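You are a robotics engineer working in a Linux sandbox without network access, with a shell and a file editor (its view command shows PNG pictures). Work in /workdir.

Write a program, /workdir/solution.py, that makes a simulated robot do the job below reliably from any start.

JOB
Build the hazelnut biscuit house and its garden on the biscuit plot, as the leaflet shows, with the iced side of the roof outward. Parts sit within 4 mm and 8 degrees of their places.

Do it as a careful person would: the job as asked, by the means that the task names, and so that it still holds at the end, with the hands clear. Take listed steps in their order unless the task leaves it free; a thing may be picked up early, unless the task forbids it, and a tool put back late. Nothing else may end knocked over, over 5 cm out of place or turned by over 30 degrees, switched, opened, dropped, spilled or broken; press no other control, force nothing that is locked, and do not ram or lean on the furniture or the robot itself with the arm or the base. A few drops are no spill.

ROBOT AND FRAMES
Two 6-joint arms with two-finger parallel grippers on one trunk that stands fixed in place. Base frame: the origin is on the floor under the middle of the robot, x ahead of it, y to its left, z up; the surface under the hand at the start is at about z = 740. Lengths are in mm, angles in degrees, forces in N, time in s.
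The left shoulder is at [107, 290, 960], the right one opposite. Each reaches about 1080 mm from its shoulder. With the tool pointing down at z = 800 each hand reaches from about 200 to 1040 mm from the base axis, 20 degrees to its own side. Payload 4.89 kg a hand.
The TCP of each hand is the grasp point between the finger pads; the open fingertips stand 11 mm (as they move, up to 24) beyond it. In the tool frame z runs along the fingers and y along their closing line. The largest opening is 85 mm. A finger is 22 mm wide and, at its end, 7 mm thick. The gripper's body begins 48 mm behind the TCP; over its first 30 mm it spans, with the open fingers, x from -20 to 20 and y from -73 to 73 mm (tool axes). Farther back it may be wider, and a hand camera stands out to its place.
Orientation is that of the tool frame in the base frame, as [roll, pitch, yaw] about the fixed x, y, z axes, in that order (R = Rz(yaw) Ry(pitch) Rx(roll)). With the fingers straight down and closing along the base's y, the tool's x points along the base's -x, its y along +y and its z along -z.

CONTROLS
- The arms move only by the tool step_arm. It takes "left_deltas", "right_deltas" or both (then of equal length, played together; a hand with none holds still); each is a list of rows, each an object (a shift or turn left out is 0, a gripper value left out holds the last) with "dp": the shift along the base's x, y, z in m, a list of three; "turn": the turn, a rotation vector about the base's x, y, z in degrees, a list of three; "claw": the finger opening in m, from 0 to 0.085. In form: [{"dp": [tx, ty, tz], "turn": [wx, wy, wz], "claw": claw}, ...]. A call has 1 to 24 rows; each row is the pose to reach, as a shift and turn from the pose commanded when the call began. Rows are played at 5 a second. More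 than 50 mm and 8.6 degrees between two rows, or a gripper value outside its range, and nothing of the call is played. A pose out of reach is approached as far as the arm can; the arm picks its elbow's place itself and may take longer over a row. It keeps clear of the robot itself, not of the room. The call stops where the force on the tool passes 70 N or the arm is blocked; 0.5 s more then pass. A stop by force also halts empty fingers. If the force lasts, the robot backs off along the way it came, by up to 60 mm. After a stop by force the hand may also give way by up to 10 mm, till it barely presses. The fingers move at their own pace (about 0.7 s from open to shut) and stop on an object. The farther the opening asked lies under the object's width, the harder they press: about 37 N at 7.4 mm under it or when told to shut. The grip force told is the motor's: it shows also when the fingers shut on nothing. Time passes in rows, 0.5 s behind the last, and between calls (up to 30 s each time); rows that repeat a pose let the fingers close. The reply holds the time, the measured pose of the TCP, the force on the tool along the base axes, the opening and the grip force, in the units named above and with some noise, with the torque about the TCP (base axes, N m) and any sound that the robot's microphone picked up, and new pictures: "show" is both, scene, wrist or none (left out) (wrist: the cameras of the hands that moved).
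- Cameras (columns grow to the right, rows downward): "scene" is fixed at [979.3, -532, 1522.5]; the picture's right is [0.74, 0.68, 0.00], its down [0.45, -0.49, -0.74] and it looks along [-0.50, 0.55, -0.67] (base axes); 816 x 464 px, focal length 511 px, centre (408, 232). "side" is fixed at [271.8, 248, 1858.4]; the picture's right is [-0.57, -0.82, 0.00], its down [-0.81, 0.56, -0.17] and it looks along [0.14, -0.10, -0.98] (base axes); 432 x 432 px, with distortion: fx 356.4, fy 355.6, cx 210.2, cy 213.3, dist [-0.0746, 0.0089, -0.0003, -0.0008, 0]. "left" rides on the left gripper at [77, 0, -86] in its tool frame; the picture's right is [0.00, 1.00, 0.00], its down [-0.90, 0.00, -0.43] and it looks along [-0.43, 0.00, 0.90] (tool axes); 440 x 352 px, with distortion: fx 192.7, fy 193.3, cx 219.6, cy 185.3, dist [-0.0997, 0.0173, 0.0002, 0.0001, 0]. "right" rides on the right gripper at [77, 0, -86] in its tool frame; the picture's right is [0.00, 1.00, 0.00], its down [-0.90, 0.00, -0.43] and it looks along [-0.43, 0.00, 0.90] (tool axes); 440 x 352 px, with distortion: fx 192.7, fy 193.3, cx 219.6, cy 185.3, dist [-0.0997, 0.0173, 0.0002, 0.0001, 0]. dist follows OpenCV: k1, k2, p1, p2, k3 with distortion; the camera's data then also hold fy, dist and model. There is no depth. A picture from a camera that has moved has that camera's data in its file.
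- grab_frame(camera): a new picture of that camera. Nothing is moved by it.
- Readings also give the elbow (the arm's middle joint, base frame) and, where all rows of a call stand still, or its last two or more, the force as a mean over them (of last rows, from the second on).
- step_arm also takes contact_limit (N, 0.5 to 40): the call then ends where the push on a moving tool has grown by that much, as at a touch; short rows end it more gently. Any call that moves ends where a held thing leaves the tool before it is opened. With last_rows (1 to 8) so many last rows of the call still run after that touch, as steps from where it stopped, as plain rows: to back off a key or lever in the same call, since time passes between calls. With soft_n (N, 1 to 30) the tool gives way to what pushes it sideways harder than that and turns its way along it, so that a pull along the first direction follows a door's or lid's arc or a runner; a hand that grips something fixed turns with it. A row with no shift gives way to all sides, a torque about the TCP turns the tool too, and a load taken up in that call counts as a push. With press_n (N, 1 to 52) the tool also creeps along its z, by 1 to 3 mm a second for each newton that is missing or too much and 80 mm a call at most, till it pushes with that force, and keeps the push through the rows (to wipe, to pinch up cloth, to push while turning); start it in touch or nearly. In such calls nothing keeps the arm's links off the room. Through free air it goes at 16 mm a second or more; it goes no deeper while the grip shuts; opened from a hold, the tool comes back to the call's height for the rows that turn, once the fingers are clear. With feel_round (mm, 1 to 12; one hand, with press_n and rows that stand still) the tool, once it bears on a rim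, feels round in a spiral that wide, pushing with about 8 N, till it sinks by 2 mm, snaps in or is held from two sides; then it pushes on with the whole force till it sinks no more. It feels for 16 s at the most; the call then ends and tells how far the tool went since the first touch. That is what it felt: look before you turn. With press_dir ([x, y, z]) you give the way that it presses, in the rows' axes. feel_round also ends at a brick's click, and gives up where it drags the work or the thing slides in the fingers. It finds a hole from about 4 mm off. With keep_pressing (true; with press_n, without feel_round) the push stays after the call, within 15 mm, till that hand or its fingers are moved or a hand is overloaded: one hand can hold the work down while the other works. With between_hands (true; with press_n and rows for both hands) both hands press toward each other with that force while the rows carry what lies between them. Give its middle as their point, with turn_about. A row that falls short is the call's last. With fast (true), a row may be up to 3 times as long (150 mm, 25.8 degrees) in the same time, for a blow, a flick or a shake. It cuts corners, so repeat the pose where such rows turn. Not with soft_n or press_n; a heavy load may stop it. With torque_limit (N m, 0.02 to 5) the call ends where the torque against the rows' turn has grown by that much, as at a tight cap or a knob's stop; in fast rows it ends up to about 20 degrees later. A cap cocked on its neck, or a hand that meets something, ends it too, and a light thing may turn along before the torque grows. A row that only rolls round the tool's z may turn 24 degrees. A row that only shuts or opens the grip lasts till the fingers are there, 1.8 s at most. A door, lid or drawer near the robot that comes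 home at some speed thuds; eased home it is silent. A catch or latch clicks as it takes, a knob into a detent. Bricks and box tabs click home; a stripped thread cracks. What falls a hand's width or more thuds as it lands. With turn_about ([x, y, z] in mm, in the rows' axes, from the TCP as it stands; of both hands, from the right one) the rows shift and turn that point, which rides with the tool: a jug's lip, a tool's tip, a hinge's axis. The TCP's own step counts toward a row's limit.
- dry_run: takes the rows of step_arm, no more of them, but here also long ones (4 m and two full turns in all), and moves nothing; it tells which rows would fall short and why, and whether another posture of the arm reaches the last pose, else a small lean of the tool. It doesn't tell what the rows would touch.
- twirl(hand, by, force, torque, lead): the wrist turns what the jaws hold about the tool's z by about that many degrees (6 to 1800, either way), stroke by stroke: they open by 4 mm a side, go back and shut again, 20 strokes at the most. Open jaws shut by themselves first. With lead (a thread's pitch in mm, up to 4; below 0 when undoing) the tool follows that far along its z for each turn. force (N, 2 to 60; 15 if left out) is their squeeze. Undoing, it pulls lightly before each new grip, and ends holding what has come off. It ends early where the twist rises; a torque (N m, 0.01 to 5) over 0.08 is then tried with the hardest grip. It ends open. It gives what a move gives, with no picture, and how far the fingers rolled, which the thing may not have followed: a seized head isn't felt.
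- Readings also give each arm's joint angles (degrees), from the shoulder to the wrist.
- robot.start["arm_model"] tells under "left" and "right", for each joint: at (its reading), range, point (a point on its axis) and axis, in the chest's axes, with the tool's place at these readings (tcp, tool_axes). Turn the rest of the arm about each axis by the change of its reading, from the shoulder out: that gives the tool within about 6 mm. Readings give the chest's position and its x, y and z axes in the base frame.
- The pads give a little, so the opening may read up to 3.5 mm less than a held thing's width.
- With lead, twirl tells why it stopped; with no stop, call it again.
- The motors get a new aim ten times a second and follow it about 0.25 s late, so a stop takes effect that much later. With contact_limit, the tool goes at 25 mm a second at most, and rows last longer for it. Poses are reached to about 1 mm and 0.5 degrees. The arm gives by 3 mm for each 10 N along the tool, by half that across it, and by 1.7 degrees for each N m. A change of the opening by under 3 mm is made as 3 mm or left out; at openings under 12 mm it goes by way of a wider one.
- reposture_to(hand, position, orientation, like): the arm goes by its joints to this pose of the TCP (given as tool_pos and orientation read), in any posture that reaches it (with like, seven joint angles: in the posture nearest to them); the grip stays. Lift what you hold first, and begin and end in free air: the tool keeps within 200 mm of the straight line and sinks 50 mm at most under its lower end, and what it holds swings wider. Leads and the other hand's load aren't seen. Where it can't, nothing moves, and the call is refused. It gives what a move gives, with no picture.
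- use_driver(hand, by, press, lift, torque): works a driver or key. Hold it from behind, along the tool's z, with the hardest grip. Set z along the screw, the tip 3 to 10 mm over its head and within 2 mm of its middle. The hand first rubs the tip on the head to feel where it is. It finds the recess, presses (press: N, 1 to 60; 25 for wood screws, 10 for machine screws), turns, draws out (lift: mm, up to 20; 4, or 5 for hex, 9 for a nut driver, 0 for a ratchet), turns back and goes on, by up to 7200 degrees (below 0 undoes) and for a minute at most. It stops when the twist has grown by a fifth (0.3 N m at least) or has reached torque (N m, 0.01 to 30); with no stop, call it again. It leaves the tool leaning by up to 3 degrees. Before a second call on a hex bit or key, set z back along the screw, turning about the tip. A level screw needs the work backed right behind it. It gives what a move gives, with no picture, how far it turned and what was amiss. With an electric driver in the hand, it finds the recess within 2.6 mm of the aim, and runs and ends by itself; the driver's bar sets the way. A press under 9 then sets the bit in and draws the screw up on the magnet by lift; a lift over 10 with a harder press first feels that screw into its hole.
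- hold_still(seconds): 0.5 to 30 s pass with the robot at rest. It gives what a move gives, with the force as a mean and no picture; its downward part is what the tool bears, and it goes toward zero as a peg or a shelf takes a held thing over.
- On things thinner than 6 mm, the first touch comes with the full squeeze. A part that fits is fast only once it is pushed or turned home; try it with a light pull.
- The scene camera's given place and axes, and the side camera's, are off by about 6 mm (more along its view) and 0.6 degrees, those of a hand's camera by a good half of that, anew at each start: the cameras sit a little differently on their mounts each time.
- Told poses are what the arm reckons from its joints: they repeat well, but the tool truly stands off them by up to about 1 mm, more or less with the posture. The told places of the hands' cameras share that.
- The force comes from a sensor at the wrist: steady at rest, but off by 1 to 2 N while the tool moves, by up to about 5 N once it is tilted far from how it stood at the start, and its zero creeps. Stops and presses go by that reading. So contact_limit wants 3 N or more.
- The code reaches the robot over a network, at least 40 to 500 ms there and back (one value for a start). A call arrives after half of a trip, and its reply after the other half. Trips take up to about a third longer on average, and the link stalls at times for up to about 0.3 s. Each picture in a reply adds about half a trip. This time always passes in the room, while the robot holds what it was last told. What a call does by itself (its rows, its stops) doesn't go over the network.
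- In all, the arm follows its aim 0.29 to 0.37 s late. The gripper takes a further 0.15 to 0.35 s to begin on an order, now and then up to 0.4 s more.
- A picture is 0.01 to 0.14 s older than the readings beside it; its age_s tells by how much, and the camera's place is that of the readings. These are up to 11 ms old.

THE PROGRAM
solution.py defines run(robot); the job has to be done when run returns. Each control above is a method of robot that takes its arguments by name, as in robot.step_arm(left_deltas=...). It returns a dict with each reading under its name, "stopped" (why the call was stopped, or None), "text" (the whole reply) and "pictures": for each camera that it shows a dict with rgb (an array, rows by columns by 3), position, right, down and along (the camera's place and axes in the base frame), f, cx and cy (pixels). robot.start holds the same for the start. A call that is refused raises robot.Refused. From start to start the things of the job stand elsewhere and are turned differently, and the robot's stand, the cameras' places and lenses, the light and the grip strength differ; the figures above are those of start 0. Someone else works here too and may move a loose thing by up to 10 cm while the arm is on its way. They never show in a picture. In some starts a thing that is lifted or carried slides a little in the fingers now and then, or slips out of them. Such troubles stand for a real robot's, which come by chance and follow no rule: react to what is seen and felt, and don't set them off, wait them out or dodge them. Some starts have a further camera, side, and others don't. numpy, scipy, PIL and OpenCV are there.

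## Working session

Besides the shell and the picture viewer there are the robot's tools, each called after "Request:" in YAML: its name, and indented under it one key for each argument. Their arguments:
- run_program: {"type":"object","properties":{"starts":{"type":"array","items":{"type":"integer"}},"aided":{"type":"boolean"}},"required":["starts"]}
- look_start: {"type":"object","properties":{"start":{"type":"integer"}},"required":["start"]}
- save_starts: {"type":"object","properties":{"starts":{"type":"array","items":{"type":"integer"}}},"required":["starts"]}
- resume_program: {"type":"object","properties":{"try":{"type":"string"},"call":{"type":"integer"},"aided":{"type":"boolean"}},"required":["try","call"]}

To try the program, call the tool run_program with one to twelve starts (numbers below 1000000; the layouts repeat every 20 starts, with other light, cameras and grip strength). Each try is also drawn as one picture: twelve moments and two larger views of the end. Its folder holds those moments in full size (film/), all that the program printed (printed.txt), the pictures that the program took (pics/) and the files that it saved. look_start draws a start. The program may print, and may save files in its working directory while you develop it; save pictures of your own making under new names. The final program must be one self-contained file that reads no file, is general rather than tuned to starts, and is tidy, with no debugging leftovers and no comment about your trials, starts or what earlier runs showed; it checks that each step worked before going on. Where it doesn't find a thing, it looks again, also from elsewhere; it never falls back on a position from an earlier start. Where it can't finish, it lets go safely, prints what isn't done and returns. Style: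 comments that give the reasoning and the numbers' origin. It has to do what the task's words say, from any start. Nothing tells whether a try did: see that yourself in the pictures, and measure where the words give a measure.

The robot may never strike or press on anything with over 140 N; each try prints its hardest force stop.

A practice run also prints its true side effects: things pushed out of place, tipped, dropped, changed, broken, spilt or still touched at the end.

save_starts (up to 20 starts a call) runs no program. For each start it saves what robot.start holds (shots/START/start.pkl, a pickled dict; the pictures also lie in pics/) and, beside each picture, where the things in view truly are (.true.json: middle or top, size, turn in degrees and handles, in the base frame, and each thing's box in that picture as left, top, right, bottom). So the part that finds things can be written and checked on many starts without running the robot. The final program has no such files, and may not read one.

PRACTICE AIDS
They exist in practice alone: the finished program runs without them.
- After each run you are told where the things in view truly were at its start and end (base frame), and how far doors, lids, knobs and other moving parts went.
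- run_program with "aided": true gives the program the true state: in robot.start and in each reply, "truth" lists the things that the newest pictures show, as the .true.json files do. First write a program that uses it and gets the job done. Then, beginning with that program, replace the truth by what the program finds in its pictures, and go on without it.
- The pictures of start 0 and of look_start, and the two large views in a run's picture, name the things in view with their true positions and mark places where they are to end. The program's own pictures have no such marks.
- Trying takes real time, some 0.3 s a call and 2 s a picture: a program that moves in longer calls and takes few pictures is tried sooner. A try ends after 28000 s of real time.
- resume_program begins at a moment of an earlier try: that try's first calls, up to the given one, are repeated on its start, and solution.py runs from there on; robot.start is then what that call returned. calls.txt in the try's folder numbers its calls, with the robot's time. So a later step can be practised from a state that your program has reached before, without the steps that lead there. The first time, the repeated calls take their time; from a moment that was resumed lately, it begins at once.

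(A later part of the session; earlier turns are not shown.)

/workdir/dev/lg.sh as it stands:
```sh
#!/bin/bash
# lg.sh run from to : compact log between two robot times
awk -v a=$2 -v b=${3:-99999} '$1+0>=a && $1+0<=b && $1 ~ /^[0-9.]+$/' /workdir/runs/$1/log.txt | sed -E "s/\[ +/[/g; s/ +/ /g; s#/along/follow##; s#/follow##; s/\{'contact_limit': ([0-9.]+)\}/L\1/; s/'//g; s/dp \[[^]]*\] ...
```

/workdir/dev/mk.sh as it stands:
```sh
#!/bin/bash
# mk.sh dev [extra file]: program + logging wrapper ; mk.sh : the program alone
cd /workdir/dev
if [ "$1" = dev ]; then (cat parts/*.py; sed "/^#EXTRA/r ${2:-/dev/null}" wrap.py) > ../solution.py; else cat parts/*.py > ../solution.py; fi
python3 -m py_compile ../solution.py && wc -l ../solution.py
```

```bash
cd /workdir/dev && cat parts/75_look.py; grep -n "door" parts/*.py | head -50
```

```text
# ----------------------------------------------------------------------------- looking

class Eyes(Arms):
    """Takes pictures and brings the scene up to date with them."""

    def views(self, hand, poses, claw=None):
        """Pictures from those of the poses that the hand can take, each raised if need be."""
        self.park(self.other(hand))
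        obstacles, views = self.scene.obstacles(), []
        for pose in poses:
            for raised in (moved(pose, (0, 0, lift)) for lift in (0, 15, 30, 50, 80)):
                if self.usable(hand, raised, claw or hand.opening, obstacles, 12):
                    way = self.way(hand, raised, claw)
                    if way is not None and self.off_wall(hand, paced(way, 200)):
                        hand.along(way, 200, claw)
                        views.append(hand.view())
                        break
        return views

    def look_about(self, target, distance, lean, bearing=0):
        """Pictures of a place from above and from four sides, by the hand that has more of them in reach."""
        obstacles, poses = self.scene.obstacles(), {hand: [] for hand in self.hands}
        for hand, spin in itertools.product(self.hands, [(0, 0)] + arc(0, 0, lean, bearing + np.arange(0, 360, 90))):
            options = (viewpoint(target, distance + more, heading, share * np.array(spin))
                       for share, more in ((1, 0), (1, 60), (0.6, 30)) for heading in (0, -50, 50, -100, 100))
            poses[hand] += itertools.islice(
                (pose for pose in options if self.usable(hand, pose, 85, obstacles, 19) and hand.strain(pose) < 4), 1)
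        hand = max(self.hands, key=lambda hand: len(poses[hand]) + hand.sign * target[1] / 1000)
        return self.views(hand, poses[hand], 85)

    def close_views(self, hand, tool, claw):
        """Pictures from either side of a tool pose, and from further spots till there are two."""
        side = 1 if carry(inverse(tool), hand.pose[:3, 3])[1] > 0 else -1
        views = []
        for x, y, z in ((-35, 45, -60), (-35, -45, -60), (-35, 0, -70), (-35, 90, -80), (-35, -90, -80), (0, 0, -120)):
            if len(views) < 2:
                views += self.views(hand, [tool @ shift(x, side * y, z)], claw)
        return views

    def survey(self):
        """Finds the plot and the racks, first in the start's pictures, then in others from high up."""
        scene = self.scene
        views = [hand.view(self.robot.start["pictures"][hand.side]) for hand in self.hands]
        # A rack's right fit has a support of 0.7 and more; less is put up with only after looking again.
        for ahead, bearing, least in ((520, 0, 0.55), (680, 35, 0.45), (None, -35, 0.35)):
            scene.plot, _ = locate(views, [Body("plot", BISCUIT, np.eye(4))], plot_pattern(), PLOT_TOP)
            scene.racks = [locate(views, parts, parts_pattern(parts), RACK_FLOOR)[0] for parts in scene.packed]
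            # The parked left arm then keeps its distance from the wall.
            self.hands[1].rest_at(np.clip(scene.boards()[:, 1].max() + 65, PARKING - 40, PARKING))
            try:
                for index in (1, 0):
                    self.calibrate(self.hands[index])
                    self.survey_rack(index, bearing, least)
                return
            except Trouble as trouble:
                if ahead is None:
                    raise
                print(f"Looking again: {trouble}.")
            views = [view for hand in self.hands for view in self.views(
                hand, stance_poses([(ahead, hand.sign * y, TABLE + 350, 0, 0, 0) for y in (70, 330)]), 85)]

    def calibrate(self, hand):
        """Finds how the camera sits on a hand, from views of the plot at several headings and leans."""
        scene = self.scene
        poses = [viewpoint(scene.plot[:3, 3], *pose) for pose in (
            (270, -90, (0, 0)), (260, -45, (-20, 0)), (260, 0, (0, -20)), (210, 0, (0, 0)),
            (260, 45, (20, 0)), (270, 90, (0, 0)))]
        views = self.views(hand, poses)
        plot = scene.ground()[:1]
        fit = Fit(views, plot, scene.bodies(plot), scene.plot)
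        # A hand's camera is told to within some 4 mm and 0.4 degrees.
        fit.refine((9, 9, 0, 0, 0, 5), (8, 5, 3, 2, 1.5), mount=(4, 4, 4, 0.6, 0.6, 0.6))
        if len(views) < 3 or fit.support < 0.7:
            raise Trouble("the plot is not clearly seen")
        hand.mount = hand.mount @ nudge(fit.step[6:])
        scene.plot = levelled(fit.pose, PLOT_TOP)
        hand.tint = hand.tint + colour_cast(views, scene.bodies())

    def fit_rack(self, views, index):
        """The fit of all parts in a rack; its wood is too like the table's to go by."""
        scene = self.scene
        stock = scene.stock(index)
        fit = Fit(views, stock, scene.bodies(stock), scene.racks[index])
        return fit.search(span(12, 2), span(12, 2), [0], [0], [0], span(3, 1)).refine((3, 3, 1.5, 0, 0, 1))

    def survey_rack(self, index, bearing, least):
        """Measures a rack with the hand on its side, and sees which way the roof panels face."""
        scene = self.scene
        rack = scene.racks[index]
        across = (turn(z=bearing) @ rack)[:2, 1]
        views = self.views(self.hands[index], [viewpoint(carry(rack, (0, 0, 40)), 250, 0, lean * across)
                                               for lean in (-26, 26)])
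        fits = {}
        for flip in (0, 180):                       # from afar its two ends look much alike
            scene.racks[index] = rack @ turn(z=flip)
            fit = self.fit_rack(views, index)
            fits[fit.support] = levelled(fit.change() @ scene.racks[index], RACK_FLOOR)
        scene.racks[index] = fits[max(fits)]
        if max(fits) < least:
            raise Trouble("a rack is not clearly seen")
        for entry, roof in zip(scene.packed[index], scene.stock(index)):
            if roof.kind == "roof" and icing(views, roof, scene.bodies([roof])) < 0:
                entry.pose = entry.pose @ turn(z=180)

    def rack_has_moved(self, index):
        """Seeks a rack round its place, since someone may have shifted it."""
        scene, old = self.scene, self.scene.racks[index]
        views = self.look_about(old[:3, 3], 300, 25)
        pattern = parts_pattern(scene.packed[index])
        if not views or not pattern:
            return False
        before = self.fit_rack(views, index)
        scene.racks[index], _ = locate(views, scene.packed[index], pattern, RACK_FLOOR, old)
        after = self.fit_rack(views, index)
        if after.support > max(before.support + 0.15, 0.5):
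            new = levelled(after.change() @ scene.racks[index], RACK_FLOOR)
        else:
            new = levelled(before.change() @ old, RACK_FLOOR) if before.support > 0.5 else old
        scene.racks[index] = new if np.linalg.norm(np.hstack(between(old, new))) > 3 else old
        return scene.racks[index] is new and new is not old

    def sight_plot(self, views, screens=()):
        """Takes the plot's pose as these views have it, since the arms' reckonings differ by a millimetre or two.

        False if they should show a good length of its edges and do not.
        """
        scene = self.scene
        plot = scene.ground()[:1]
        fit = Fit(views, plot, scene.bodies(plot) + list(screens), scene.plot)
        fit.refine((3, 3, 1, 0.15, 0.15, 1), (5, 3, 2, 1.5))
        if fit.seen > 40 and fit.support >= 0.5:
            scene.plot = levelled(fit.pose, PLOT_TOP)
        return fit.seen <= 40 or fit.support >= 0.5

    def seek_plot(self):
        """Seeks the plot round its place, since someone may have shifted it."""
        scene = self.scene
        for distance, bearing in ((300, 0), (370, 45)):
            old, views = scene.plot, self.look_about(scene.plot[:3, 3], distance, 22, bearing)
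            if self.sight_plot(views):
                return
            scene.plot, _ = locate(views, [Body("plot", BISCUIT, np.eye(4))], plot_pattern(), PLOT_TOP, old)
            if self.sight_plot(views):
                return
            scene.plot = old
        raise Trouble("the plot is not found")

    def fit_spare(self, views, body):
        """The fit of a spare part near the pose that it is believed to have."""
        others = self.scene.bodies([body])
        if body in self.scene.loose:                # at most it has been nudged along the table
            fit = Fit(views, [body], others, frame(body.centre))
            return fit.search(span(6, 1), span(6, 1), [0], [0], [0], span(6, 3)).refine((3, 3, 0.7, 0.5, 0.5, 3))
        if body.kind == "roll":
            fit = Fit(views, [body], others)
            return fit.search(span(4, 1), span(4, 1), span(6, 2), [0], [0], [0]).refine((1.5, 1.5, 3, 1, 1, 0))
        fit = Fit(views, [body], others, body.pose @ shift(z=np.min(body.shape.points[:, 2])))
        if body.kind in RODS:
            return fit.search(span(5, 1), span(5, 1), [0], [0], [0], [0]).refine((2, 2, 1, 1, 1, 1))
        # A panel stands upright between its rails or leans on one of them.
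        fit.search(span(6, 1), span(4, 1), [0], [-16, -13, -10, 0, 10, 13, 16], [0], [0])
        return fit.refine((3, 2, 1, 3 if fit.step[3] else 0.5, 0.5, 0.7))

    def fit_held(self, views, hand):
        """The fit of a part in a hand; it may have slid along the pads and swung about the line between them."""
        load, *gripper = hand.bodies()
        others, fits = self.scene.bodies() + gripper, []
        pinch = hand.pose @ shift(z=fingertip(hand.opening) - min(hand.depth / 2, 12))
        for swing in span(45, 15):
            fit = Fit(views, [load.at(pinch @ turn(y=swing) @ inverse(pinch) @ load.pose)], others, pinch)
            fit.search(span(14, 2), span(1.5, 1.5), span(14, 2), [0], span(7.5, 2.5), [0])
            fits.append(fit.refine((3, 1.5, 3, 2, 4, 2), (4, 3, 2, 1.5)))
        return max(fits, key=worth)

    def review(self, views, newest=None):
        """Counts those built parts as lost that the views do not show at their places."""
        scene = self.scene
        for step, body in zip(list(scene.built), scene.house()):
            fit = Fit(views, [body], scene.bodies([body]))
            if step is newest:                      # it may have stuck on its way in
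                out = step.way_out @ step.place[:3, :3] * (step.entry + 1.5)
                fit.search(*(np.linspace(0, far, int(abs(far) / 1.5) + 1) for far in out), [0], [0], [0])
            if body.kind == "roll" and newest in (step, None):      # nothing but its ends tells of a shift lengthwise
                fit.search([0], [0], span(15, 1.5), [0], [0], [0])
            fit.refine((2, 2, 2, 2, 2, 0 if body.kind in ("post", "roll") else 2))
            seated = sits(body.at(fit.pose), body.pose)
            support = fit.support * (filling(fit) > 0.15)       # the bare ridge has its edges where the roll's would be
            if step is newest:
                amiss = fit.seen < 15 or support < 0.45 or not seated
            elif newest is None:                    # views from all round measure every part well
                least = 0.45 if fit.seen > 45 else 0.25
                amiss = fit.seen > 12 and (support < least or (support > 0.6 and not seated))
            else:                                   # a glimpse edge on tells nothing
                amiss = fit.seen > 15 + body.shape.radius and support < 0.25
            if amiss or (body.kind == "roof" and icing(views, body, scene.bodies([body]), 0.45) < -0.05):
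                print(f"The {step.name} is not seen at its place.")
                del scene.built[step]
                scene.lost.append(body)

    def find(self, body, rounds):
        """Searches for a lost part round its last place, and at later rounds further off."""
        scene = self.scene
        places = [body.centre[:2]] + [body.centre[:2] + offset for offset in ring(0, 0, 230, 6)] * (rounds > 0)
        for place in places:
            views = self.look_about((*place, PLOT_TOP), 270, 30, 45 * rounds)
            if len(views) < 3:
                continue
            self.sight_plot(views)
            hints = [body] + scene.haunts(body.kind)
            fit = search(views, body.kind, scene.among(scene.bodies()), place, 170, hints)
            if credence(fit) < 0.3:
                continue
            seen = body.at(fit.pose)
            scene.lost.append(seen)                 # so that the hand keeps clear of it while it looks closer
            try:
                views += self.look_about(seen.centre, 180, 35, 45 * rounds + 45)
            finally:
                scene.lost.remove(seen)
            fit = search(views, body.kind, scene.among(scene.bodies()), seen.centre, 100, hints + [seen])
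            if credence(fit) > (0.6 if body.kind == "chimney" else 0.5) and fit.seen > 60:     # only edges tell of it
                return self.accept(views, body, body.at(fit.pose))
        raise Trouble(f"the {body.kind} is not found")

    def accept(self, views, lost, seen):
        """Takes a part that has been found into the scene: as built if it sits at a place of its kind."""
        scene = self.scene
        if seen.kind == "roof" and icing(views, seen, scene.bodies()) < 0:
            seen = seen.at(seen.pose @ turn(z=180))
        scene.lost.remove(lost)
        for step in STEPS:
            if step.kind == seen.kind and step not in scene.built and sits(seen, scene.plot @ step.place):
                scene.built[step] = step.place
                return
        scene.loose.append(settled(seen, scene.among(scene.bodies())))

    def lookout(self, hand):
        """The other hand's way to a pose from which it sees the held part well, or None."""
        watcher, load = self.other(hand), hand.held
        obstacles, screens = self.scene.obstacles(), self.scene.bodies() + hand.bodies()[1:]
        points = carry(load.pose, thinned(load.shape.points, 60))
        options = []
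        for distance, lean, bearing in itertools.product((210, 270, 330), (30, 44, 58), ring(0, 0, 1, 18)):
            lean = lean * np.array(bearing)
            eye = carry(viewpoint(load.centre, distance, 0, lean), CAMERA[:3, 3])
            sight = points - eye
            seen = np.mean(first_hits(screens, eye, unit(sight))[0] > np.linalg.norm(sight, axis=1) - 1)
            facing = abs(unit(load.centre - eye) @ load.pose[:3, 1])
            options.append((seen * facing * (250 / distance) ** 0.5, distance, lean))
        for _, distance, lean in sorted(options, key=lambda option: -option[0]):
            for heading in (0, -45, 45, -90, 90):
                pose = viewpoint(load.centre, distance, heading, lean)
                if self.usable(watcher, pose, 85, obstacles, 19) and self.elbow_room(watcher, pose) > 60:
                    way = self.way(watcher, pose, room=45)
                    if way is not None:
                        return way
        return None

    def watch(self, hand):
        """Measures with the other hand's camera how a panel has slid and turned between the pads."""
        scene, watcher = self.scene, self.other(hand)
        if watcher.parked:
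            way = self.lookout(hand)
            if way is None:
                return False
            watcher.along(way, 250)
        view, plot = watcher.view(), scene.ground()[:1]
        # The two arms disagree by a millimetre or so; the plot is the mark that they share.
        fit = Fit([view], plot, scene.bodies(plot) + hand.bodies())
        fit.refine((0,) * 6, (5, 3, 2, 1.5), mount=(1.5, 1.5, 1.5, 0.2, 0.2, 0.2))
        view.mount = view.mount @ nudge(fit.step[6:])
        load, *gripper = hand.bodies()
        fit = Fit([view], [load], scene.bodies() + gripper, hand.pose @ shift(z=SHUT_TIP - 12))
        fit.search(span(8, 2), [0], np.arange(-12, hand.depth, 1.5), [0], span(24, 3), [0])
        fit.refine((2, 0.3, 3, 0.3, 3, 0.3))
        if fit.support < 0.6 or fit.seen < 20:
            return False
        hand.load.pose = inverse(hand.pose) @ fit.pose
        return True

parts/10_geo.py:230:    "doorway gable": panel([(0, 47)] + arc(0, 33, 14, ARCH[::-1]) + [(14, 0)] + GABLE, "orange"),
parts/10_geo.py:232:    "door": panel(tab(10) + [(14, 0)] + arc(0, 31, 14, ARCH) + [(0, 45)], "dark"),
parts/30_world.py:18:      ("doorway gable", in_row(76.5, 0, 0)), ("window gable", in_row(127.5, 0, 0)),
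parts/30_world.py:22:    ([("roll", shift(-127.5, -30, 16) @ turn(90)), ("door", in_row(-76.5, -30, 9)),
parts/50_plan.py:211:TIP_LEVELS = {"wall": (28, 35, 42), "doorway gable": (80, 87, 94), "window gable": (80, 87, 94),
parts/50_plan.py:212:              "door": (12, 19, 26), "foot": (8, 15), "crown": (49, 52), "fence": (6, 12), "post": (12, 20, 28),
parts/50_plan.py:227:            for lean in ((0, -12, 12, -22, 22) if kind == "door" else (0, -12, 12))]
parts/50_plan.py:231:# are wider than the jaws: they are taken with a finger in the doorway, or with its corner in the
parts/50_plan.py:235:    "doorway gable": [(14, 16, 64, 16), (0, 41.7, 0, 120)],
parts/50_plan.py:238:    "door": [(-14, z, 14, z) for z in (8, 18, 28)] + [(0, -9, 0, 45)],
parts/50_plan.py:358:    Step("doorway gable", "doorway gable", shift(0, -31), 65), Step("window gable", "window gable", shift(0, 61), 65),
parts/50_plan.py:359:    Step("door", "door", shift(-20, -51) @ LENGTHWISE),
parts/80_build.py:198:        # The camera of the other hand can tell how a panel sits in the fingers, but the dark door
parts/80_build.py:200:        watched = step.kind not in RODS and step.kind != "door"
```

```bash
cd /workdir/runs && for d in 052_* 055_* 045_* 042_*; do [ -f $d/log.txt ] || continue; echo -n "$d: "; awk '/===== door/{f=1} /===== left roof/{f=0} f' $d/log.txt | sed -E "s/\[ +/[/g; s/ +/ /g" | awk '/insert.*feel/{n++} /let_go.*fingers/{s=$0} /review\] door|review.. door/{r=$0} END{sub(/.*-> /,"",s); sub(/.*door 1/,"",r); print n, substr(s,1,45), r}'; done
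```

```text
052_start600: 5 [533.4 17.5 794. ] [180. -21.9 -91. ] F [0.8   step [-0.9 0.51 -0.13 -0.17 -0.47 0.06] sup 0.79 seen 44
052_start601: 5 [413.9 112.2 794.2] [180. 21.7 174.2] F [-1.7  step [0.43 -0.03 1.57 -0.52 0.38 -0.9 ] sup 0.76 seen 50
052_start602: 5 [694. -93.6 793. ] [-179.5 -21.7 179.6] F [-0  step [0.08 -1.1 -0.3 -0.07 -0.01 0.21] sup 0.89 seen 44
052_start603: 6 [458.2 -41.3 792.6] [-179.8 -22.4 -7.5] F [-0  step [1.19 -0.19 0.08 -0.28 0.12 -0.18] sup 0.80 seen 45
052_start604: 5 [550.2 -30.6 794.2] [-179.7 -22.1 -85.3] F [1  step [0.19 -0.13 -0.72 0.24 -0.33 -0.17] sup 0.79 seen 46
052_start605: 8 [621.4 -42.3 807.6] [-180. -29.8 -6. ] F [-0.  step [0.55 -0.27 0.42 0.18 -0.23 -0.14] sup 0.69 seen 44
052_start606: 5 [465.7 -8.2 792.9] [179.8 -21.4 78.8] F [-1.4  step [0.78 -0.16 -0.8 -0.39 -0.39 0.18] sup 0.67 seen 45
052_start607: 5 [482.8 -138. 794.6] [-179.8 -22.2 74.3] F [0.  step [-0.36 -0.34 -0.14 0.05 -0.46 -0.2 ] sup 0.79 seen 46
052_start608: 5 [529.6 46.8 794.1] [180. -22.2 5.5] F [-0.1 0  step [0.74 -0.6 -0.04 -0.33 0.11 0.12] sup 0.84 seen 46
052_start609: 5 [438.4 -49.8 793.7] [179.8 -22.1 -0.1] F [0.6  step [1.32 -1.1 0.38 -0.15 -0.04 0.13] sup 0.85 seen 48
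052_start610: 6 [421.7 0.1 794.5] [179.9 -21.7 -1. ] F [1.1 -  step [0.59 -0.36 -0.48 -0.27 0.37 0.18] sup 0.81 seen 45
052_start611: 5 [552.4 -8.7 792.4] [180. -21.6 -2.9] F [0.8 -  step [0.16 0.2 0.27 -0.2 0.11 0.19] sup 0.68 seen 47
055_start523: 5 [456.5 -40.9 794. ] [179.8 -21.8 -6.7] F [-0.  step [-0.57 -0.19 0.05 0.12 -0.18 -0.02] sup 0.79 seen 46
055_start612: 5 [691. 15.4 793. ] [-179.8 -21.9 -93.4] F [0.9  step [-0.18 0.17 -0.91 0.05 -0.51 -0.17] sup 0.67 seen 46
055_start613: 5 [537.5 -68.5 792.1] [-179.5 60.4 -178.9] F [-  step [1.55 -0.59 0.84 0.4 -0.11 -0.25] sup 0.92 seen 63
055_start614: 5 [488.7 100.3 792.6] [-179.7 21.8 176.6] F [-0  step [0.37 -0.27 0.91 -0.02 0.29 -0.8 ] sup 0.84 seen 50
055_start615: 5 [428. -33.7 793.6] [180. -22.1 -2.7] F [1.2 -  step [-0.42 -0.05 0.39 0.74 0.26 0.67] sup 0.80 seen 47
055_start616: 5 [552.2 53.5 794.7] [179.9 -21.9 4.8] F [-0.1   step [0.33 0.3 0.38 0.13 -0.17 -0.14] sup 0.77 seen 47
055_start617: 5 [528.6 111.1 794.4] [179.8 22. -178.2] F [-0.  step [0.64 -0.51 0.28 -0.33 0.27 -0.94] sup 0.81 seen 52
055_start618: 12 [548.9 0.5 790.4] [-179.9 -22. 178.6] F [-0.5  step [-0.45 0.09 4.34 0.46 0.02 0. ] sup 0.46 seen 49
055_start619: 5 [541.7 -5.3 794.2] [-179.8 -22.1 1.4] F [0. -  step [-0.01 0.31 -0.59 0.22 0.15 0.26] sup 0.73 seen 45
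055_start633: 5 [553.7 -67.9 794.2] [179.7 -22.1 1.3] F [0.1   step [0.19 0.28 -0.08 -0.22 0.04 0.28] sup 0.78 seen 45
055_start637: 6 [528.1 113.1 794. ] [179.8 21.9 -178.5] F [0.  step [0.3 0.58 1.49 -0.25 0.43 -0.45] sup 0.86 seen 51
055_start638: 5 [548.6 0.4 793.6] [-179.9 -21.9 178. ] F [1.7  step [0.52 0.03 -0.4 -0.46 0.02 -0.01] sup 0.83 seen 45
045_start400: 6 [532.6 16. 793.6] [-179.8 -22.2 -91.2] F [1.2  step [0.74 0.05 -0.32 0.31 -0.34 0.07] sup 0.74 seen 44
045_start402: 6 [694.9 -93.6 794.1] [180. -22. -179.8] F [0.5  step [1.38 -0.37 -0.38 0.15 -0.01 0.05] sup 0.85 seen 44
045_start404: 5 [551.8 -30.4 794.2] [179.8 -22. -85.2] F [-0.  step [0.58 -0.04 -0.69 0.24 -0.15 0.06] sup 0.89 seen 45
045_start406: 5 [465.9 -9.1 793.9] [-180. -21.7 79. ] F [-0.6  step [-0.1 0.54 -0.66 -0.09 0.08 -0.11] sup 0.74 seen 45
045_start407: 5 [483.6 -137.6 793. ] [-179.9 -22. 74.4] F [0.  step [0.05 -0.82 0.02 0.12 -0.25 -0.43] sup 0.83 seen 44
045_start410: 5 [421. -2. 793.1] [179.6 -21.9 -0.7] F [-1. 1.  step [0.63 -0.59 -0.26 0.29 -0.22 -0.13] sup 0.91 seen 45
045_start412: 5 [690.1 15.7 793.6] [179.8 -22.4 -92.8] F [-0.  step [-0.14 -0.46 -0.1 0.38 -0.04 -0.25] sup 0.75 seen 45
045_start416: 5 [551.9 53.3 794.1] [179.9 -22. 4.8] F [-0.1 1  step [1.05 -0.31 -0.27 -0.23 0.29 0.17] sup 0.91 seen 46
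045_start417: 5 [527.9 111.8 794.4] [179.8 22. -179. ] F [-0.  step [0.79 -0.26 1.53 -0.19 0.08 -0.29] sup 0.76 seen 50
045_start418: 5 [548.9 1.5 794.4] [179.7 -21.9 178.4] F [0.6   step [0.28 -0.65 -0.46 -0.68 -0.3 -0.5 ] sup 0.90 seen 45
045_start419: 5 [542.4 -5.3 794. ] [-179.9 -22. 1.3] F [-0.1   step [1.21 0.17 0.47 -0.19 -0.08 -0.02] sup 0.83 seen 47
045_start421: 5 [413.8 112.7 793.7] [-179.9 22.3 174.6] F [0.  step [0.46 0.5 1.11 -0.35 0.09 -0.61] sup 0.72 seen 53
042_start204: 5 [551.2 -30.2 793.5] [-179.8 -21.9 -85.1] F [-  step [-0.43 0.56 -0.45 0.07 -0.74 -0.12] sup 0.66 seen 47
042_start301: 5 [413. 112.3 794.5] [179.9 22.3 174.2] F [1. -  step [1.26 -0.08 0.91 -0.05 -0.04 -0.65] sup 0.78 seen 51
042_start305: 5 [629.8 -42. 793.6] [179.9 21.7 174.1] F [-0.3  step [0.62 -0.16 2.03 -0.34 0.17 -1.09] sup 0.77 seen 52
042_start308: 6 [530.2 45.4 793.9] [-179.9 -22.1 5.4] F [-0.5  step [0.6 -0.63 0.55 -0.25 -0.12 0.22] sup 0.85 seen 44
042_start309: 5 [438.1 -49.5 793.9] [-179.9 -22.3 -0.1] F [0.  step [0.98 -0.52 0.4 -0.42 -0.12 -0.36] sup 0.83 seen 44
042_start311: 5 [551.7 -9.5 793. ] [-179.9 -22.1 -2.5] F [-0.  step [-0.42 -0.68 -0.13 0.4 0.09 0.26] sup 0.85 seen 47
042_start312: 5 [690.4 16.3 794. ] [180. -22.4 -93.3] F [-0.2  step [0.55 -0.31 -1.18 0.59 -0.17 -0.22] sup 0.72 seen 46
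042_start313: 5 [553. -68.6 794.4] [-179.9 -21.9 0.9] F [0.2   step [0.27 -0.74 0.25 -0.36 0.15 0.12] sup 0.87 seen 46
042_start314: 5 [487.8 100.6 793. ] [179.9 22.4 176.7] F [-0.  step [0.46 0.38 0.64 -0.22 -0.01 -1. ] sup 0.81 seen 50
042_start315: 5 [429.2 -34.5 792.8] [-179.9 -22.1 -2.8] F [0.  step [-0.53 0.13 -0.4 -0.6 0.09 0.39] sup 0.73 seen 46
042_start319: 8 [541.6 -6.8 793.3] [-179.8 -22.6 1. ] F [0.4   step [0.97 -0.18 0.5 -0.34 0.09 -0.05] sup 0.83 seen 48
042_start323: 6 [457.3 -40.7 793.3] [-180. -21.7 -6.6] F [1.4  step [0.55 -0.11 0.09 -0.12 -0.04 -0.16] sup 0.68 seen 47
```

```bash
cd /workdir/dev && grep -n -A14 "^def sits" parts/*.py; F=1 ./lg.sh 055_start618 400 | grep "check, review"; echo; F=1 ./lg.sh 055_start638 400 | grep "check, review"; ls ../runs/055_start618 ../runs/055_start618/pics | head -40; sed -n 345,375p parts/50_plan.py
```

```text
parts/50_plan.py:338:def sits(body, place):
parts/50_plan.py-339-    """Whether a part is at its place; the job allows 4 mm and 8 degrees."""
parts/50_plan.py-340-    _, face, axis = (body.pose[:3, :3] * place[:3, :3]).sum(0)
parts/50_plan.py-341-    face = 1.0 if body.kind in RODS else face if body.kind == "roof" else abs(face)
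parts/50_plan.py-342-    axis = abs(axis) if body.kind in ("roof", "roll", "chimney") else axis
parts/50_plan.py-343-    return (min(face, axis) > np.cos(np.radians(7.5))
parts/50_plan.py-344-            and np.linalg.norm(body.centre - carry(place, body.shape.centre)) < 3.7)
parts/50_plan.py-345-
parts/50_plan.py-346-
parts/50_plan.py-347-def roof_step(name, side):
parts/50_plan.py-348-    """A roof panel lies on the gables' 45 degree edges, its iced face (+y) outward."""
parts/50_plan.py-349-    place = shift(side * 35.5, 15, 84.5) @ turn(z=-90 * side) @ turn(45) @ shift(y=3.5)
parts/50_plan.py-350-    return Step(name, "roof", place, 12.0, (side, 0, 1))
parts/50_plan.py-351-
parts/50_plan.py-352-
 1111.5 fit [work, check, review] wall 1 step [0.11 0.24 0.05 0.05 -0.13 0.1 ] sup 0.58 seen 36
 1111.5 fit [work, check, review] wall 1 step [0.14 0.79 0.04 0.1 0.88 0.12] sup 0.55 seen 46
 1111.5 fit [work, check, review] doorway gable 1 step [-1.36 1.18 0.83 -0.18 -0.16 -0.06] sup 0.75 seen 62
 1111.5 fit [work, check, review] window gable 1 step [-1.12 1.15 0.5 -0.19 -0.39 0.01] sup 0.81 seen 98
 1111.5 fit [work, check, review] door 1 step [0.51 0.88 0.38 -0.3 -0.06 0.05] sup 0.85 seen 25
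 1111.5 fit [work, check, review] roof 1 step [0.24 0.4 -1.2 0.1 -0.16 0.24] sup 0.87 seen 397
 1111.5 fit [work, check, review] roof 1 step [-0.91 -1.55 1.18 0.42 -0.03 -0.12] sup 0.84 seen 305
 1111.5 fit [work, check, review] roll 1 step [-2.21 0.52 1.47 -0.13 -0.02 0. ] sup 0.94 seen 321
 1111.5 fit [work, check, review] chimney 1 step [0.01 0.12 -1.25 -0.11 0.34 -2.19] sup 0.85 seen 177
 1111.5 fit [work, check, review] foot 1 step [1.01 -0.87 -0.44 -0.69 -0.08 -0.38] sup 0.78 seen 58
 1111.5 fit [work, check, review] foot 1 step [-0. 0.08 0.5 -0.34 -0.24 0.36] sup 0.82 seen 80
 1111.5 fit [work, check, review] crown 1 step [-0.17 -1.56 0.73 -0.14 0.15 -0.14] sup 0.84 seen 157
 1111.5 fit [work, check, review] crown 1 step [0.73 1.26 0.89 0.37 0.15 0.56] sup 0.89 seen 137
 1111.5 fit [work, check, review] fence 1 step [-0.8 -0.74 -0.33 0.12 -0.58 -0.25] sup 0.73 seen 114
 1111.5 fit [work, check, review] fence 1 step [-0.25 0.02 0.9 -0.42 -0.05 0.36] sup 0.85 seen 107
 1111.5 fit [work, check, review] fence 1 step [-0.46 -0.12 -0.96 -0.53 0.04 0.34] sup 0.86 seen 87
 1111.5 fit [work, check, review] fence 1 step [-0.86 0.16 -1.03 0.18 -0.11 0.02] sup 0.81 seen 73
 1111.5 fit [work, check, review] stick 2 step [0.36 0.52 -0.58 0.39 0.26 0. ] sup 0.87 seen 80
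 1111.5 fit [work, check, review] stick 2 step [0.24 0.11 0.29 0.28 0.1 0. ] sup 0.87 seen 79

 1068.2 fit [work, check, review] wall 1 step [-0.13 -1.45 -0.42 0.22 0.86 -0.5 ] sup 0.67 seen 37
 1068.2 fit [work, check, review] wall 1 step [0.42 -0.27 0.16 0.13 0.01 -0.65] sup 0.77 seen 30
 1068.2 fit [work, check, review] doorway gable 1 step [-0.47 0.18 0.96 -0.29 0.23 0.34] sup 0.73 seen 63
 1068.2 fit [work, check, review] window gable 1 step [-0.09 -0.09 0.68 -0.5 -0.11 0.24] sup 0.79 seen 101
 1068.2 fit [work, check, review] door 1 step [0.95 0.41 -0.09 -0.17 -0.01 -0.02] sup 0.84 seen 22
 1068.2 fit [work, check, review] roof 1 step [-1.05 -0.16 -0.45 -0.02 -0.05 0.18] sup 0.82 seen 376
 1068.2 fit [work, check, review] roof 1 step [-0.72 -0.88 0.61 0.41 0.36 -0.43] sup 0.82 seen 301
 1068.2 fit [work, check, review] roll 1 step [-0.85 0.53 -0.41 0.05 -0.11 0. ] sup 0.92 seen 317
 1068.2 fit [work, check, review] chimney 1 step [-0.21 -0.79 -0.79 -0.02 -0. -0.76] sup 0.77 seen 186
 1068.2 fit [work, check, review] foot 1 step [0.98 -0.4 0.04 -0.92 0.11 -0.3 ] sup 0.70 seen 66
 1068.2 fit [work, check, review] foot 1 step [-0.19 -0.44 0.06 -0.34 -0.19 0.28] sup 0.75 seen 80
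 1068.2 fit [work, check, review] crown 1 step [-0.15 -0.43 -0.15 -0.2 0.7 -0.04] sup 0.79 seen 155
 1068.2 fit [work, check, review] crown 1 step [-1.15 1.06 0.89 0.01 -0.02 -0.56] sup 0.84 seen 134
 1068.2 fit [work, check, review] fence 1 step [-0.36 0.14 0.68 -0.19 -0.16 -0.29] sup 0.72 seen 117
 1068.2 fit [work, check, review] fence 1 step [0.37 0.91 0.3 -0.52 -0.01 0.08] sup 0.78 seen 105
 1068.2 fit [work, check, review] fence 1 step [-0.28 0.58 -1.85 -0.27 -0.13 0.15] sup 0.76 seen 78
 1068.2 fit [work, check, review] fence 1 step [-0.01 -0.15 -0.91 -0.33 0.01 -0.68] sup 0.85 seen 71
 1068.2 fit [work, check, review] stick 2 step [0.48 0.52 -0.63 -0.07 0.15 0. ] sup 0.92 seen 74
 1068.2 fit [work, check, review] stick 2 step [-0.39 0.7 -0.64 -0.35 -0.14 0. ] sup 0.91 seen 75
../runs/055_start618:
calls.txt
events.pkl
film
film.png
log.txt
pics
printed.txt
solution.py

../runs/055_start618/pics:
000_left.json
000_left.png
000_right.json
000_right.png
000_scene.json
000_scene.png
000_side.json
000_side.png
008_left.json
008_left.png
011_left.json
011_left.png
015_left.json
015_left.png
018_left.json
018_left.png
022_left.json
022_left.png
025_left.json
025_left.png
029_left.json
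029_left.png
033_left.json
033_left.png
039_right.json
039_right.png
043_right.json
043_right.png
046_right.json


def roof_step(name, side):
    """A roof panel lies on the gables' 45 degree edges, its iced face (+y) outward."""
    place = shift(side * 35.5, 15, 84.5) @ turn(z=-90 * side) @ turn(45) @ shift(y=3.5)
    return Step(name, "roof", place, 12.0, (side, 0, 1))


# The order is the leaflet's.  Places follow from the plot's slots and the parts' notches; a gable's
# notches first meet the walls 65 mm up, a crown's meet its foot 46 mm up, and tabs are 9 mm long.
LENGTHWISE = turn(z=90)
STEPS = [
    Step("left wall", "wall", shift(-48, 15) @ LENGTHWISE), Step("right wall", "wall", shift(48, 15) @ LENGTHWISE),
    Step("doorway gable", "doorway gable", shift(0, -31), 65), Step("window gable", "window gable", shift(0, 61), 65),
    Step("door", "door", shift(-20, -51) @ LENGTHWISE),
    roof_step("left roof panel", -1), roof_step("right roof panel", 1),
    Step("ridge roll", "roll", shift(0, 15, 126) @ turn(90), 0, release=shift(0, 15, 129) @ turn(90)),
    Step("chimney", "chimney", shift(32, 100)),
    Step("left fir foot", "foot", shift(-112, 60)), Step("right fir foot", "foot", shift(112, 60)),
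    Step("left fir crown", "crown", shift(-112, 60) @ LENGTHWISE, 46),
    Step("right fir crown", "crown", shift(112, 60) @ LENGTHWISE, 46),
    Step("left side fence", "fence", shift(-132, -35) @ LENGTHWISE),
    Step("right side fence", "fence", shift(132, -35) @ LENGTHWISE),
    Step("left front fence", "fence", shift(-85, -100)), Step("right front fence", "fence", shift(85, -100)),
    Step("left gate post", "post", shift(-26, -100)), Step("right gate post", "post", shift(26, -100))]
```

```bash
cd /workdir/dev && grep -n -B6 -A6 '"found\|found ' wrap.py; grep -n "PLOT_TOP *=\|^TABLE\|TABLE, " parts/*.py; grep -h "found door" ../runs/05[25]*/log.txt; cat ../runs/055_start618/printed.txt | head; ls ../runs/055_start618/pics | tr '\n' ' ' | cut -c1-3000
```

```text
parts/60_scene.py:4:TABLE = 740.0                               # from the robot's description
parts/60_scene.py:7:PLOT_TOP = TABLE + 20                       # board and biscuit are 10 mm each
parts/60_scene.py:8:LEVELS = (TABLE, RACK_FLOOR, RAIL_TOP, PLOT_TOP)    # what a fallen part may come to rest on
parts/60_scene.py:54:        return Obstacles(bodies, TABLE, self.boards())
  341.7 NOTE found door [611. -41. 773.] up [1.   0.03 0.  ] err None pictures to 51
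  369.8 NOTE found door [487.  94. 744.] up [ 0.  1. -0.] err None pictures to 49
  500.8 NOTE found door [467.  91. 743.] up [ 0. -1.  0.] err None pictures to 59
  379.0 NOTE found door [540.   2. 778.] up [ 0.02 -0.02  1.  ] err None pictures to 50
The house and its garden are built.
000_left.json 000_left.png 000_right.json 000_right.png 000_scene.json 000_scene.png 000_side.json 000_side.png 008_left.json 008_left.png 011_left.json 011_left.png 015_left.json 015_left.png 018_left.json 018_left.png 022_left.json 022_left.png 025_left.json 025_left.png 029_left.json 029_left.png 033_left.json 033_left.png 039_right.json 039_right.png 043_right.json 043_right.png 046_right.json 046_right.png 050_right.json 050_right.png 053_right.json 053_right.png 057_right.json 057_right.png 061_right.json 061_right.png 064_right.json 064_right.png 068_right.json 068_right.png 072_right.json 072_right.png 084_right.json 084_right.png 092_right.json 092_right.png 095_right.json 095_right.png 099_right.json 099_right.png 102_right.json 102_right.png 114_right.json 114_right.png 121_right.json 121_right.png 125_right.json 125_right.png 130_right.json 130_right.png 133_right.json 133_right.png 145_right.json 145_right.png 153_right.json 153_right.png 156_right.json 156_right.png 160_right.json 160_right.png 163_right.json 163_right.png 174_right.json 174_right.png 182_right.json 182_right.png 186_right.json 186_right.png 191_left.json 191_left.png 194_left.json 194_left.png 211_left.json 211_left.png 234_left.json 234_left.png 237_left.json 237_left.png 240_left.json 240_left.png 243_left.json 243_left.png 246_left.json 246_left.png 249_left.json 249_left.png 252_left.json 252_left.png 256_left.json 256_left.png 259_left.json 259_left.png 262_left.json 262_left.png 265_left.json 265_left.png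 269_left.json 269_left.png 274_right.json 274_right.png 278_right.json 278_right.png 291_right.json 291_right.png 297_right.json 297_right.png 300_right.json 300_right.png 303_right.json 303_right.png 307_right.json 307_right.png 318_right.json 318_right.png 325_right.json 325_right.png 328_right.json 328_right.png 333_left.json 333_left.png 336_left.json 336_left.png 347_left.json 347_left.png 353_left.json 353_left.png 356_left.json 356_left.png 362_right.json 362_right.png 365_right.json 365_right.png 377_right.json 377_right.png 383_right.json 383_right.png 386_right.json 386_right.png 392_left.json 392_left.png 396_left.json 396_left.png 411_left.json 411_left.png 418_left.json 418_left.png 421_left.json 421_left.png 425_left.json 425_left.png 428_left.json 428_left.png 439_left.json 439_left.png 445_left.json 445_left.png 448_left.json 448_left.png 452_left.json 452_left.png 455_left.json 455_left.png 467_left.json 467_left.png 474_left.json 474_left.png 477_left.json 477_left.png 481_left.json 481_left.png 484_left.json 484_left.png 494_left.json 494_left.png 501_left.json 501_left.png 504_left.json 504_left.png 508_left.json 508_left.png 511_left.json 511_left.png 522_left.json 522_left.png 526_right.json 526_right.png 530_right.json 530_right.png 532_right.json 532_right.png 541_left.json 541_left.png 544_left.json 544_left.png 547_left.json 547_left.png 550_left.json 550_left.png 561_left.json 561_left.png 565_right.json 565_right.png 575_left.json
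```

```bash
cd /workdir/dev && W=170 ./lg.sh 052_start605 265 420 | grep -v "picture\|views" | head -70; F=1 ./lg.sh 052_start605 400 | grep "check, review. door"; cat ../runs/052_start605/printed.txt
```

```text
 266.5 #182 l grip/fingers 2 -> [571.8 213.6 791.6] [-179.6 21.8 89.9] F [2.1 1.3 1.5] w 6.8 3.1 
 268.0 #183 l straight 5 -> [571.8 213.6 836. ] [-179.7 21.8 89.9] F [1.8 0.4 0.7] w 6.8 3.2 
 269.6 #185 l bring 23 -> [629.6 -43.1 839.7] [-179.9 22.1 174.1] F [1.6 0.4 -0.7] w 6.8 2.6 
 275.2 #187 l insert/feel 19 L3 -> [628.4 -42. 813.2] [-179.9 22.1 174.2] F [2. -0.2 -0.4] w 6.8 3.0 TOUCH 10
 277.9 #188 l straight 3 -> [628.5 -41.9 825.6] [179.8 21.7 174.1] F [1.4 -0.6 -0.6] w 6.8 2.1 
 279.2 #189 l insert/feel 14 L3 -> [628.1 -42.9 809.5] [-179.9 22.1 174.7] F [1.7 0.2 -0.1] w 6.8 3.0 TOUCH 11
 282.0 #190 l insert/feel 4 L8 -> [627.6 -42.7 804.7] [180. 22.1 174.7] F [1.3 0.1 2.1] w 6.8 2.7 
 283.4 #191 l let_go/fingers 2 -> [628.2 -43.1 803.6] [180. 22.1 174.7] F [1.1 -0.1 0.5] w 13.6 0.0 
 284.9 #192 l straight 6 -> [615.1 -40.8 835.8] [-179.9 22.1 174.7] F [1.4 -0.3 0. ] w 13.6 0.0 
 291.6 NOTE The door is not seen at its place.
 291.6 #200 l travel 18 -> [350.3 406.6 1099.7] [-179.9 -0.1 -179.9] F [0.5 1.3 0.2] w 85.2 0.0 
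 341.7 ===== door
 364.5 #238 r travel 6 -> [566.2 -35.8 801.7] [176.3 59.7 168. ] F [-0.7 -1.6 0.6] w 21.2 0.0 
 366.6 #239 r close_on/feel 9 L4 -> [584. -38.5 789.8] [176.3 59.7 168. ] F [-0.8 -1.7 1.2] w 21.2 0.1 
 369.1 #240 r grip/fingers 2 -> [583.9 -38.5 789.8] [176.3 59.7 168. ] F [-0.9 -1.5 0.9] w 6.8 1.9 
 370.5 #241 r grip/fingers 2 -> [583.9 -38.5 789.8] [176.3 59.7 168. ] F [-0.5 -1.4 0.8] w 13.6 0.0 
 372.0 #242 r grip/fingers 2 -> [583.9 -38.5 789.8] [176.3 59.7 168. ] F [-1.1 -2. 0.7] w 6.8 3.7 
 373.4 #243 r straight 4 -> [583.9 -38.3 819.7] [176.3 59.7 168. ] F [-0.8 -1.4 0.4] w 6.8 3.7 
 379.0 #245 r bring 24 -> [586.6 40.8 839.9] [-148.6 -22.9 -63.7] F [-1.1 -0.2 0.3] w 6.8 3.2 
 385.1 #246 r bring 14 -> [621.3 -42.5 836.9] [179.6 -30.2 -5.4] F [-0.5 -0.3 0.4] w 6.8 3.2 
 388.5 #248 r insert/feel 14 L3 -> [621.4 -42.4 807.5] [180. -29.8 -5.5] F [-0.3 -0.4 0.2] w 6.8 3.8 
 392.1 #249 r let_go/fingers 2 -> [621.4 -42.3 807.6] [-180. -29.8 -6. ] F [-0.8 -0.3 0.7] w 13.6 0.0 
 393.6 #250 r straight 5 -> [608.7 -41. 830.2] [-180. -29.8 -6. ] F [-0.3 -0.4 0.3] w 13.6 0.1 
 399.1 ===== left roof panel
 405.8 icing 0.1
 405.8 #264 r travel 5 -> [672.8 -371.4 876.5] [180. -0.2 -86.6] F [-0.3 0.3 0.4] w 21.6 0.2 
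 407.8 #265 r close_on/feel 11 L4 -> [672.5 -371.5 838. ] [180. -0.2 -87. ] F [-0.2 -0.1 0.5] w 21.6 0.1 
 410.6 #266 r grip/fingers 2 -> [672.5 -371.5 838. ] [180. -0.2 -87. ] F [0. 0.2 0.7] w 7.2 0.0 
 412.1 #267 r grip/fingers 2 -> [672.5 -371.5 838. ] [180. -0.2 -87. ] F [-0.2 -0.1 0.3] w 14.0 0.1 
 413.5 #268 r grip/fingers 2 -> [672.5 -371.5 838. ] [180. -0.2 -87. ] F [0.1 0.2 0.4] w 6.8 1.2 
 415.0 #269 r grip/fingers 2 -> [672.5 -371.5 838. ] [180. -0.2 -87. ] F [-0.1 0.1 0.6] w 14.0 0.0 
 416.4 #270 r grip/fingers 2 -> [672.5 -371.5 838. ] [180. -0.2 -87. ] F [-0.1 0. 0.8] w 6.8 2.8 
 417.9 #271 r grip/fingers 2 -> [672.5 -371.5 838. ] [180. -0.2 -87. ] F [-0.4 0. 0.6] w 13.6 0.1 
 419.3 #272 r grip/fingers 2 -> [672.5 -371.5 838. ] [180. -0.2 -87. ] F [0.2 0. 0.7] w 6.8 3.1 
 1001.9 fit [work, check, review] doorway gable 1 step [-1.03 1.01 0.67 0.18 -0.16 -0.02] sup 0.67 seen 108
 1001.9 fit [work, check, review] door 1 step [1.2 -0.58 0.07 -0.01 -0.02 -0.16] sup 0.66 seen 51
The house and its garden are built.
```

```bash
cd /workdir/dev && ./mk.sh && head -40 ../solution.py && grep -n "open(\|pickle\|truth\|np.save\|imwrite\|np.load" ../solution.py; awk 'length>120' ../solution.py | wc -l; md5sum ../solution.py
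```

```text
2653 ../solution.py
"""Builds the hazelnut biscuit house and its garden, with two arms and their hand cameras.

The program holds a model of the kit: the plot with its slots, the two racks and the parts.
Poses come from fitting the model's edges to the hand cameras' pictures, once each camera's
mount has been calibrated on the plot.  For each step of the leaflet a hand looks at the part
in its rack, pinches it lightly, carries it low, sights the plot, feels the part into its
place, lets go and looks whether it sits.  A part that falls is searched for and picked up
again; where that hold does not suit its place, the other hand takes it over.

Lengths are in mm, angles in degrees and forces in N.  Poses are 4 x 4 frames, in the robot's
base frame unless said otherwise.
"""

import collections
import functools
import itertools

import cv2
import numpy as np
from scipy.ndimage import maximum_filter
from scipy.spatial.distance import cdist
from scipy.spatial.transform import Rotation

# ----------------------------------------------------------------------------- frames

UP = np.array([0, 0, 1.0])


def frame(position=(0, 0, 0), axes=None):
    pose = np.eye(4)
    pose[:3, 3] = position
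    if axes is not None:
        pose[:3, :3] = axes
    return pose


def shift(x=0.0, y=0.0, z=0.0):
    return frame((x, y, z))


1062:    def in_the_open(self, stance, opening):
1074:        first, last = self.in_the_open(start, opening), self.in_the_open(goal, opening)
0
c6f8c9e01cd98203fb3b02e11bc16b88  ../solution.py
```

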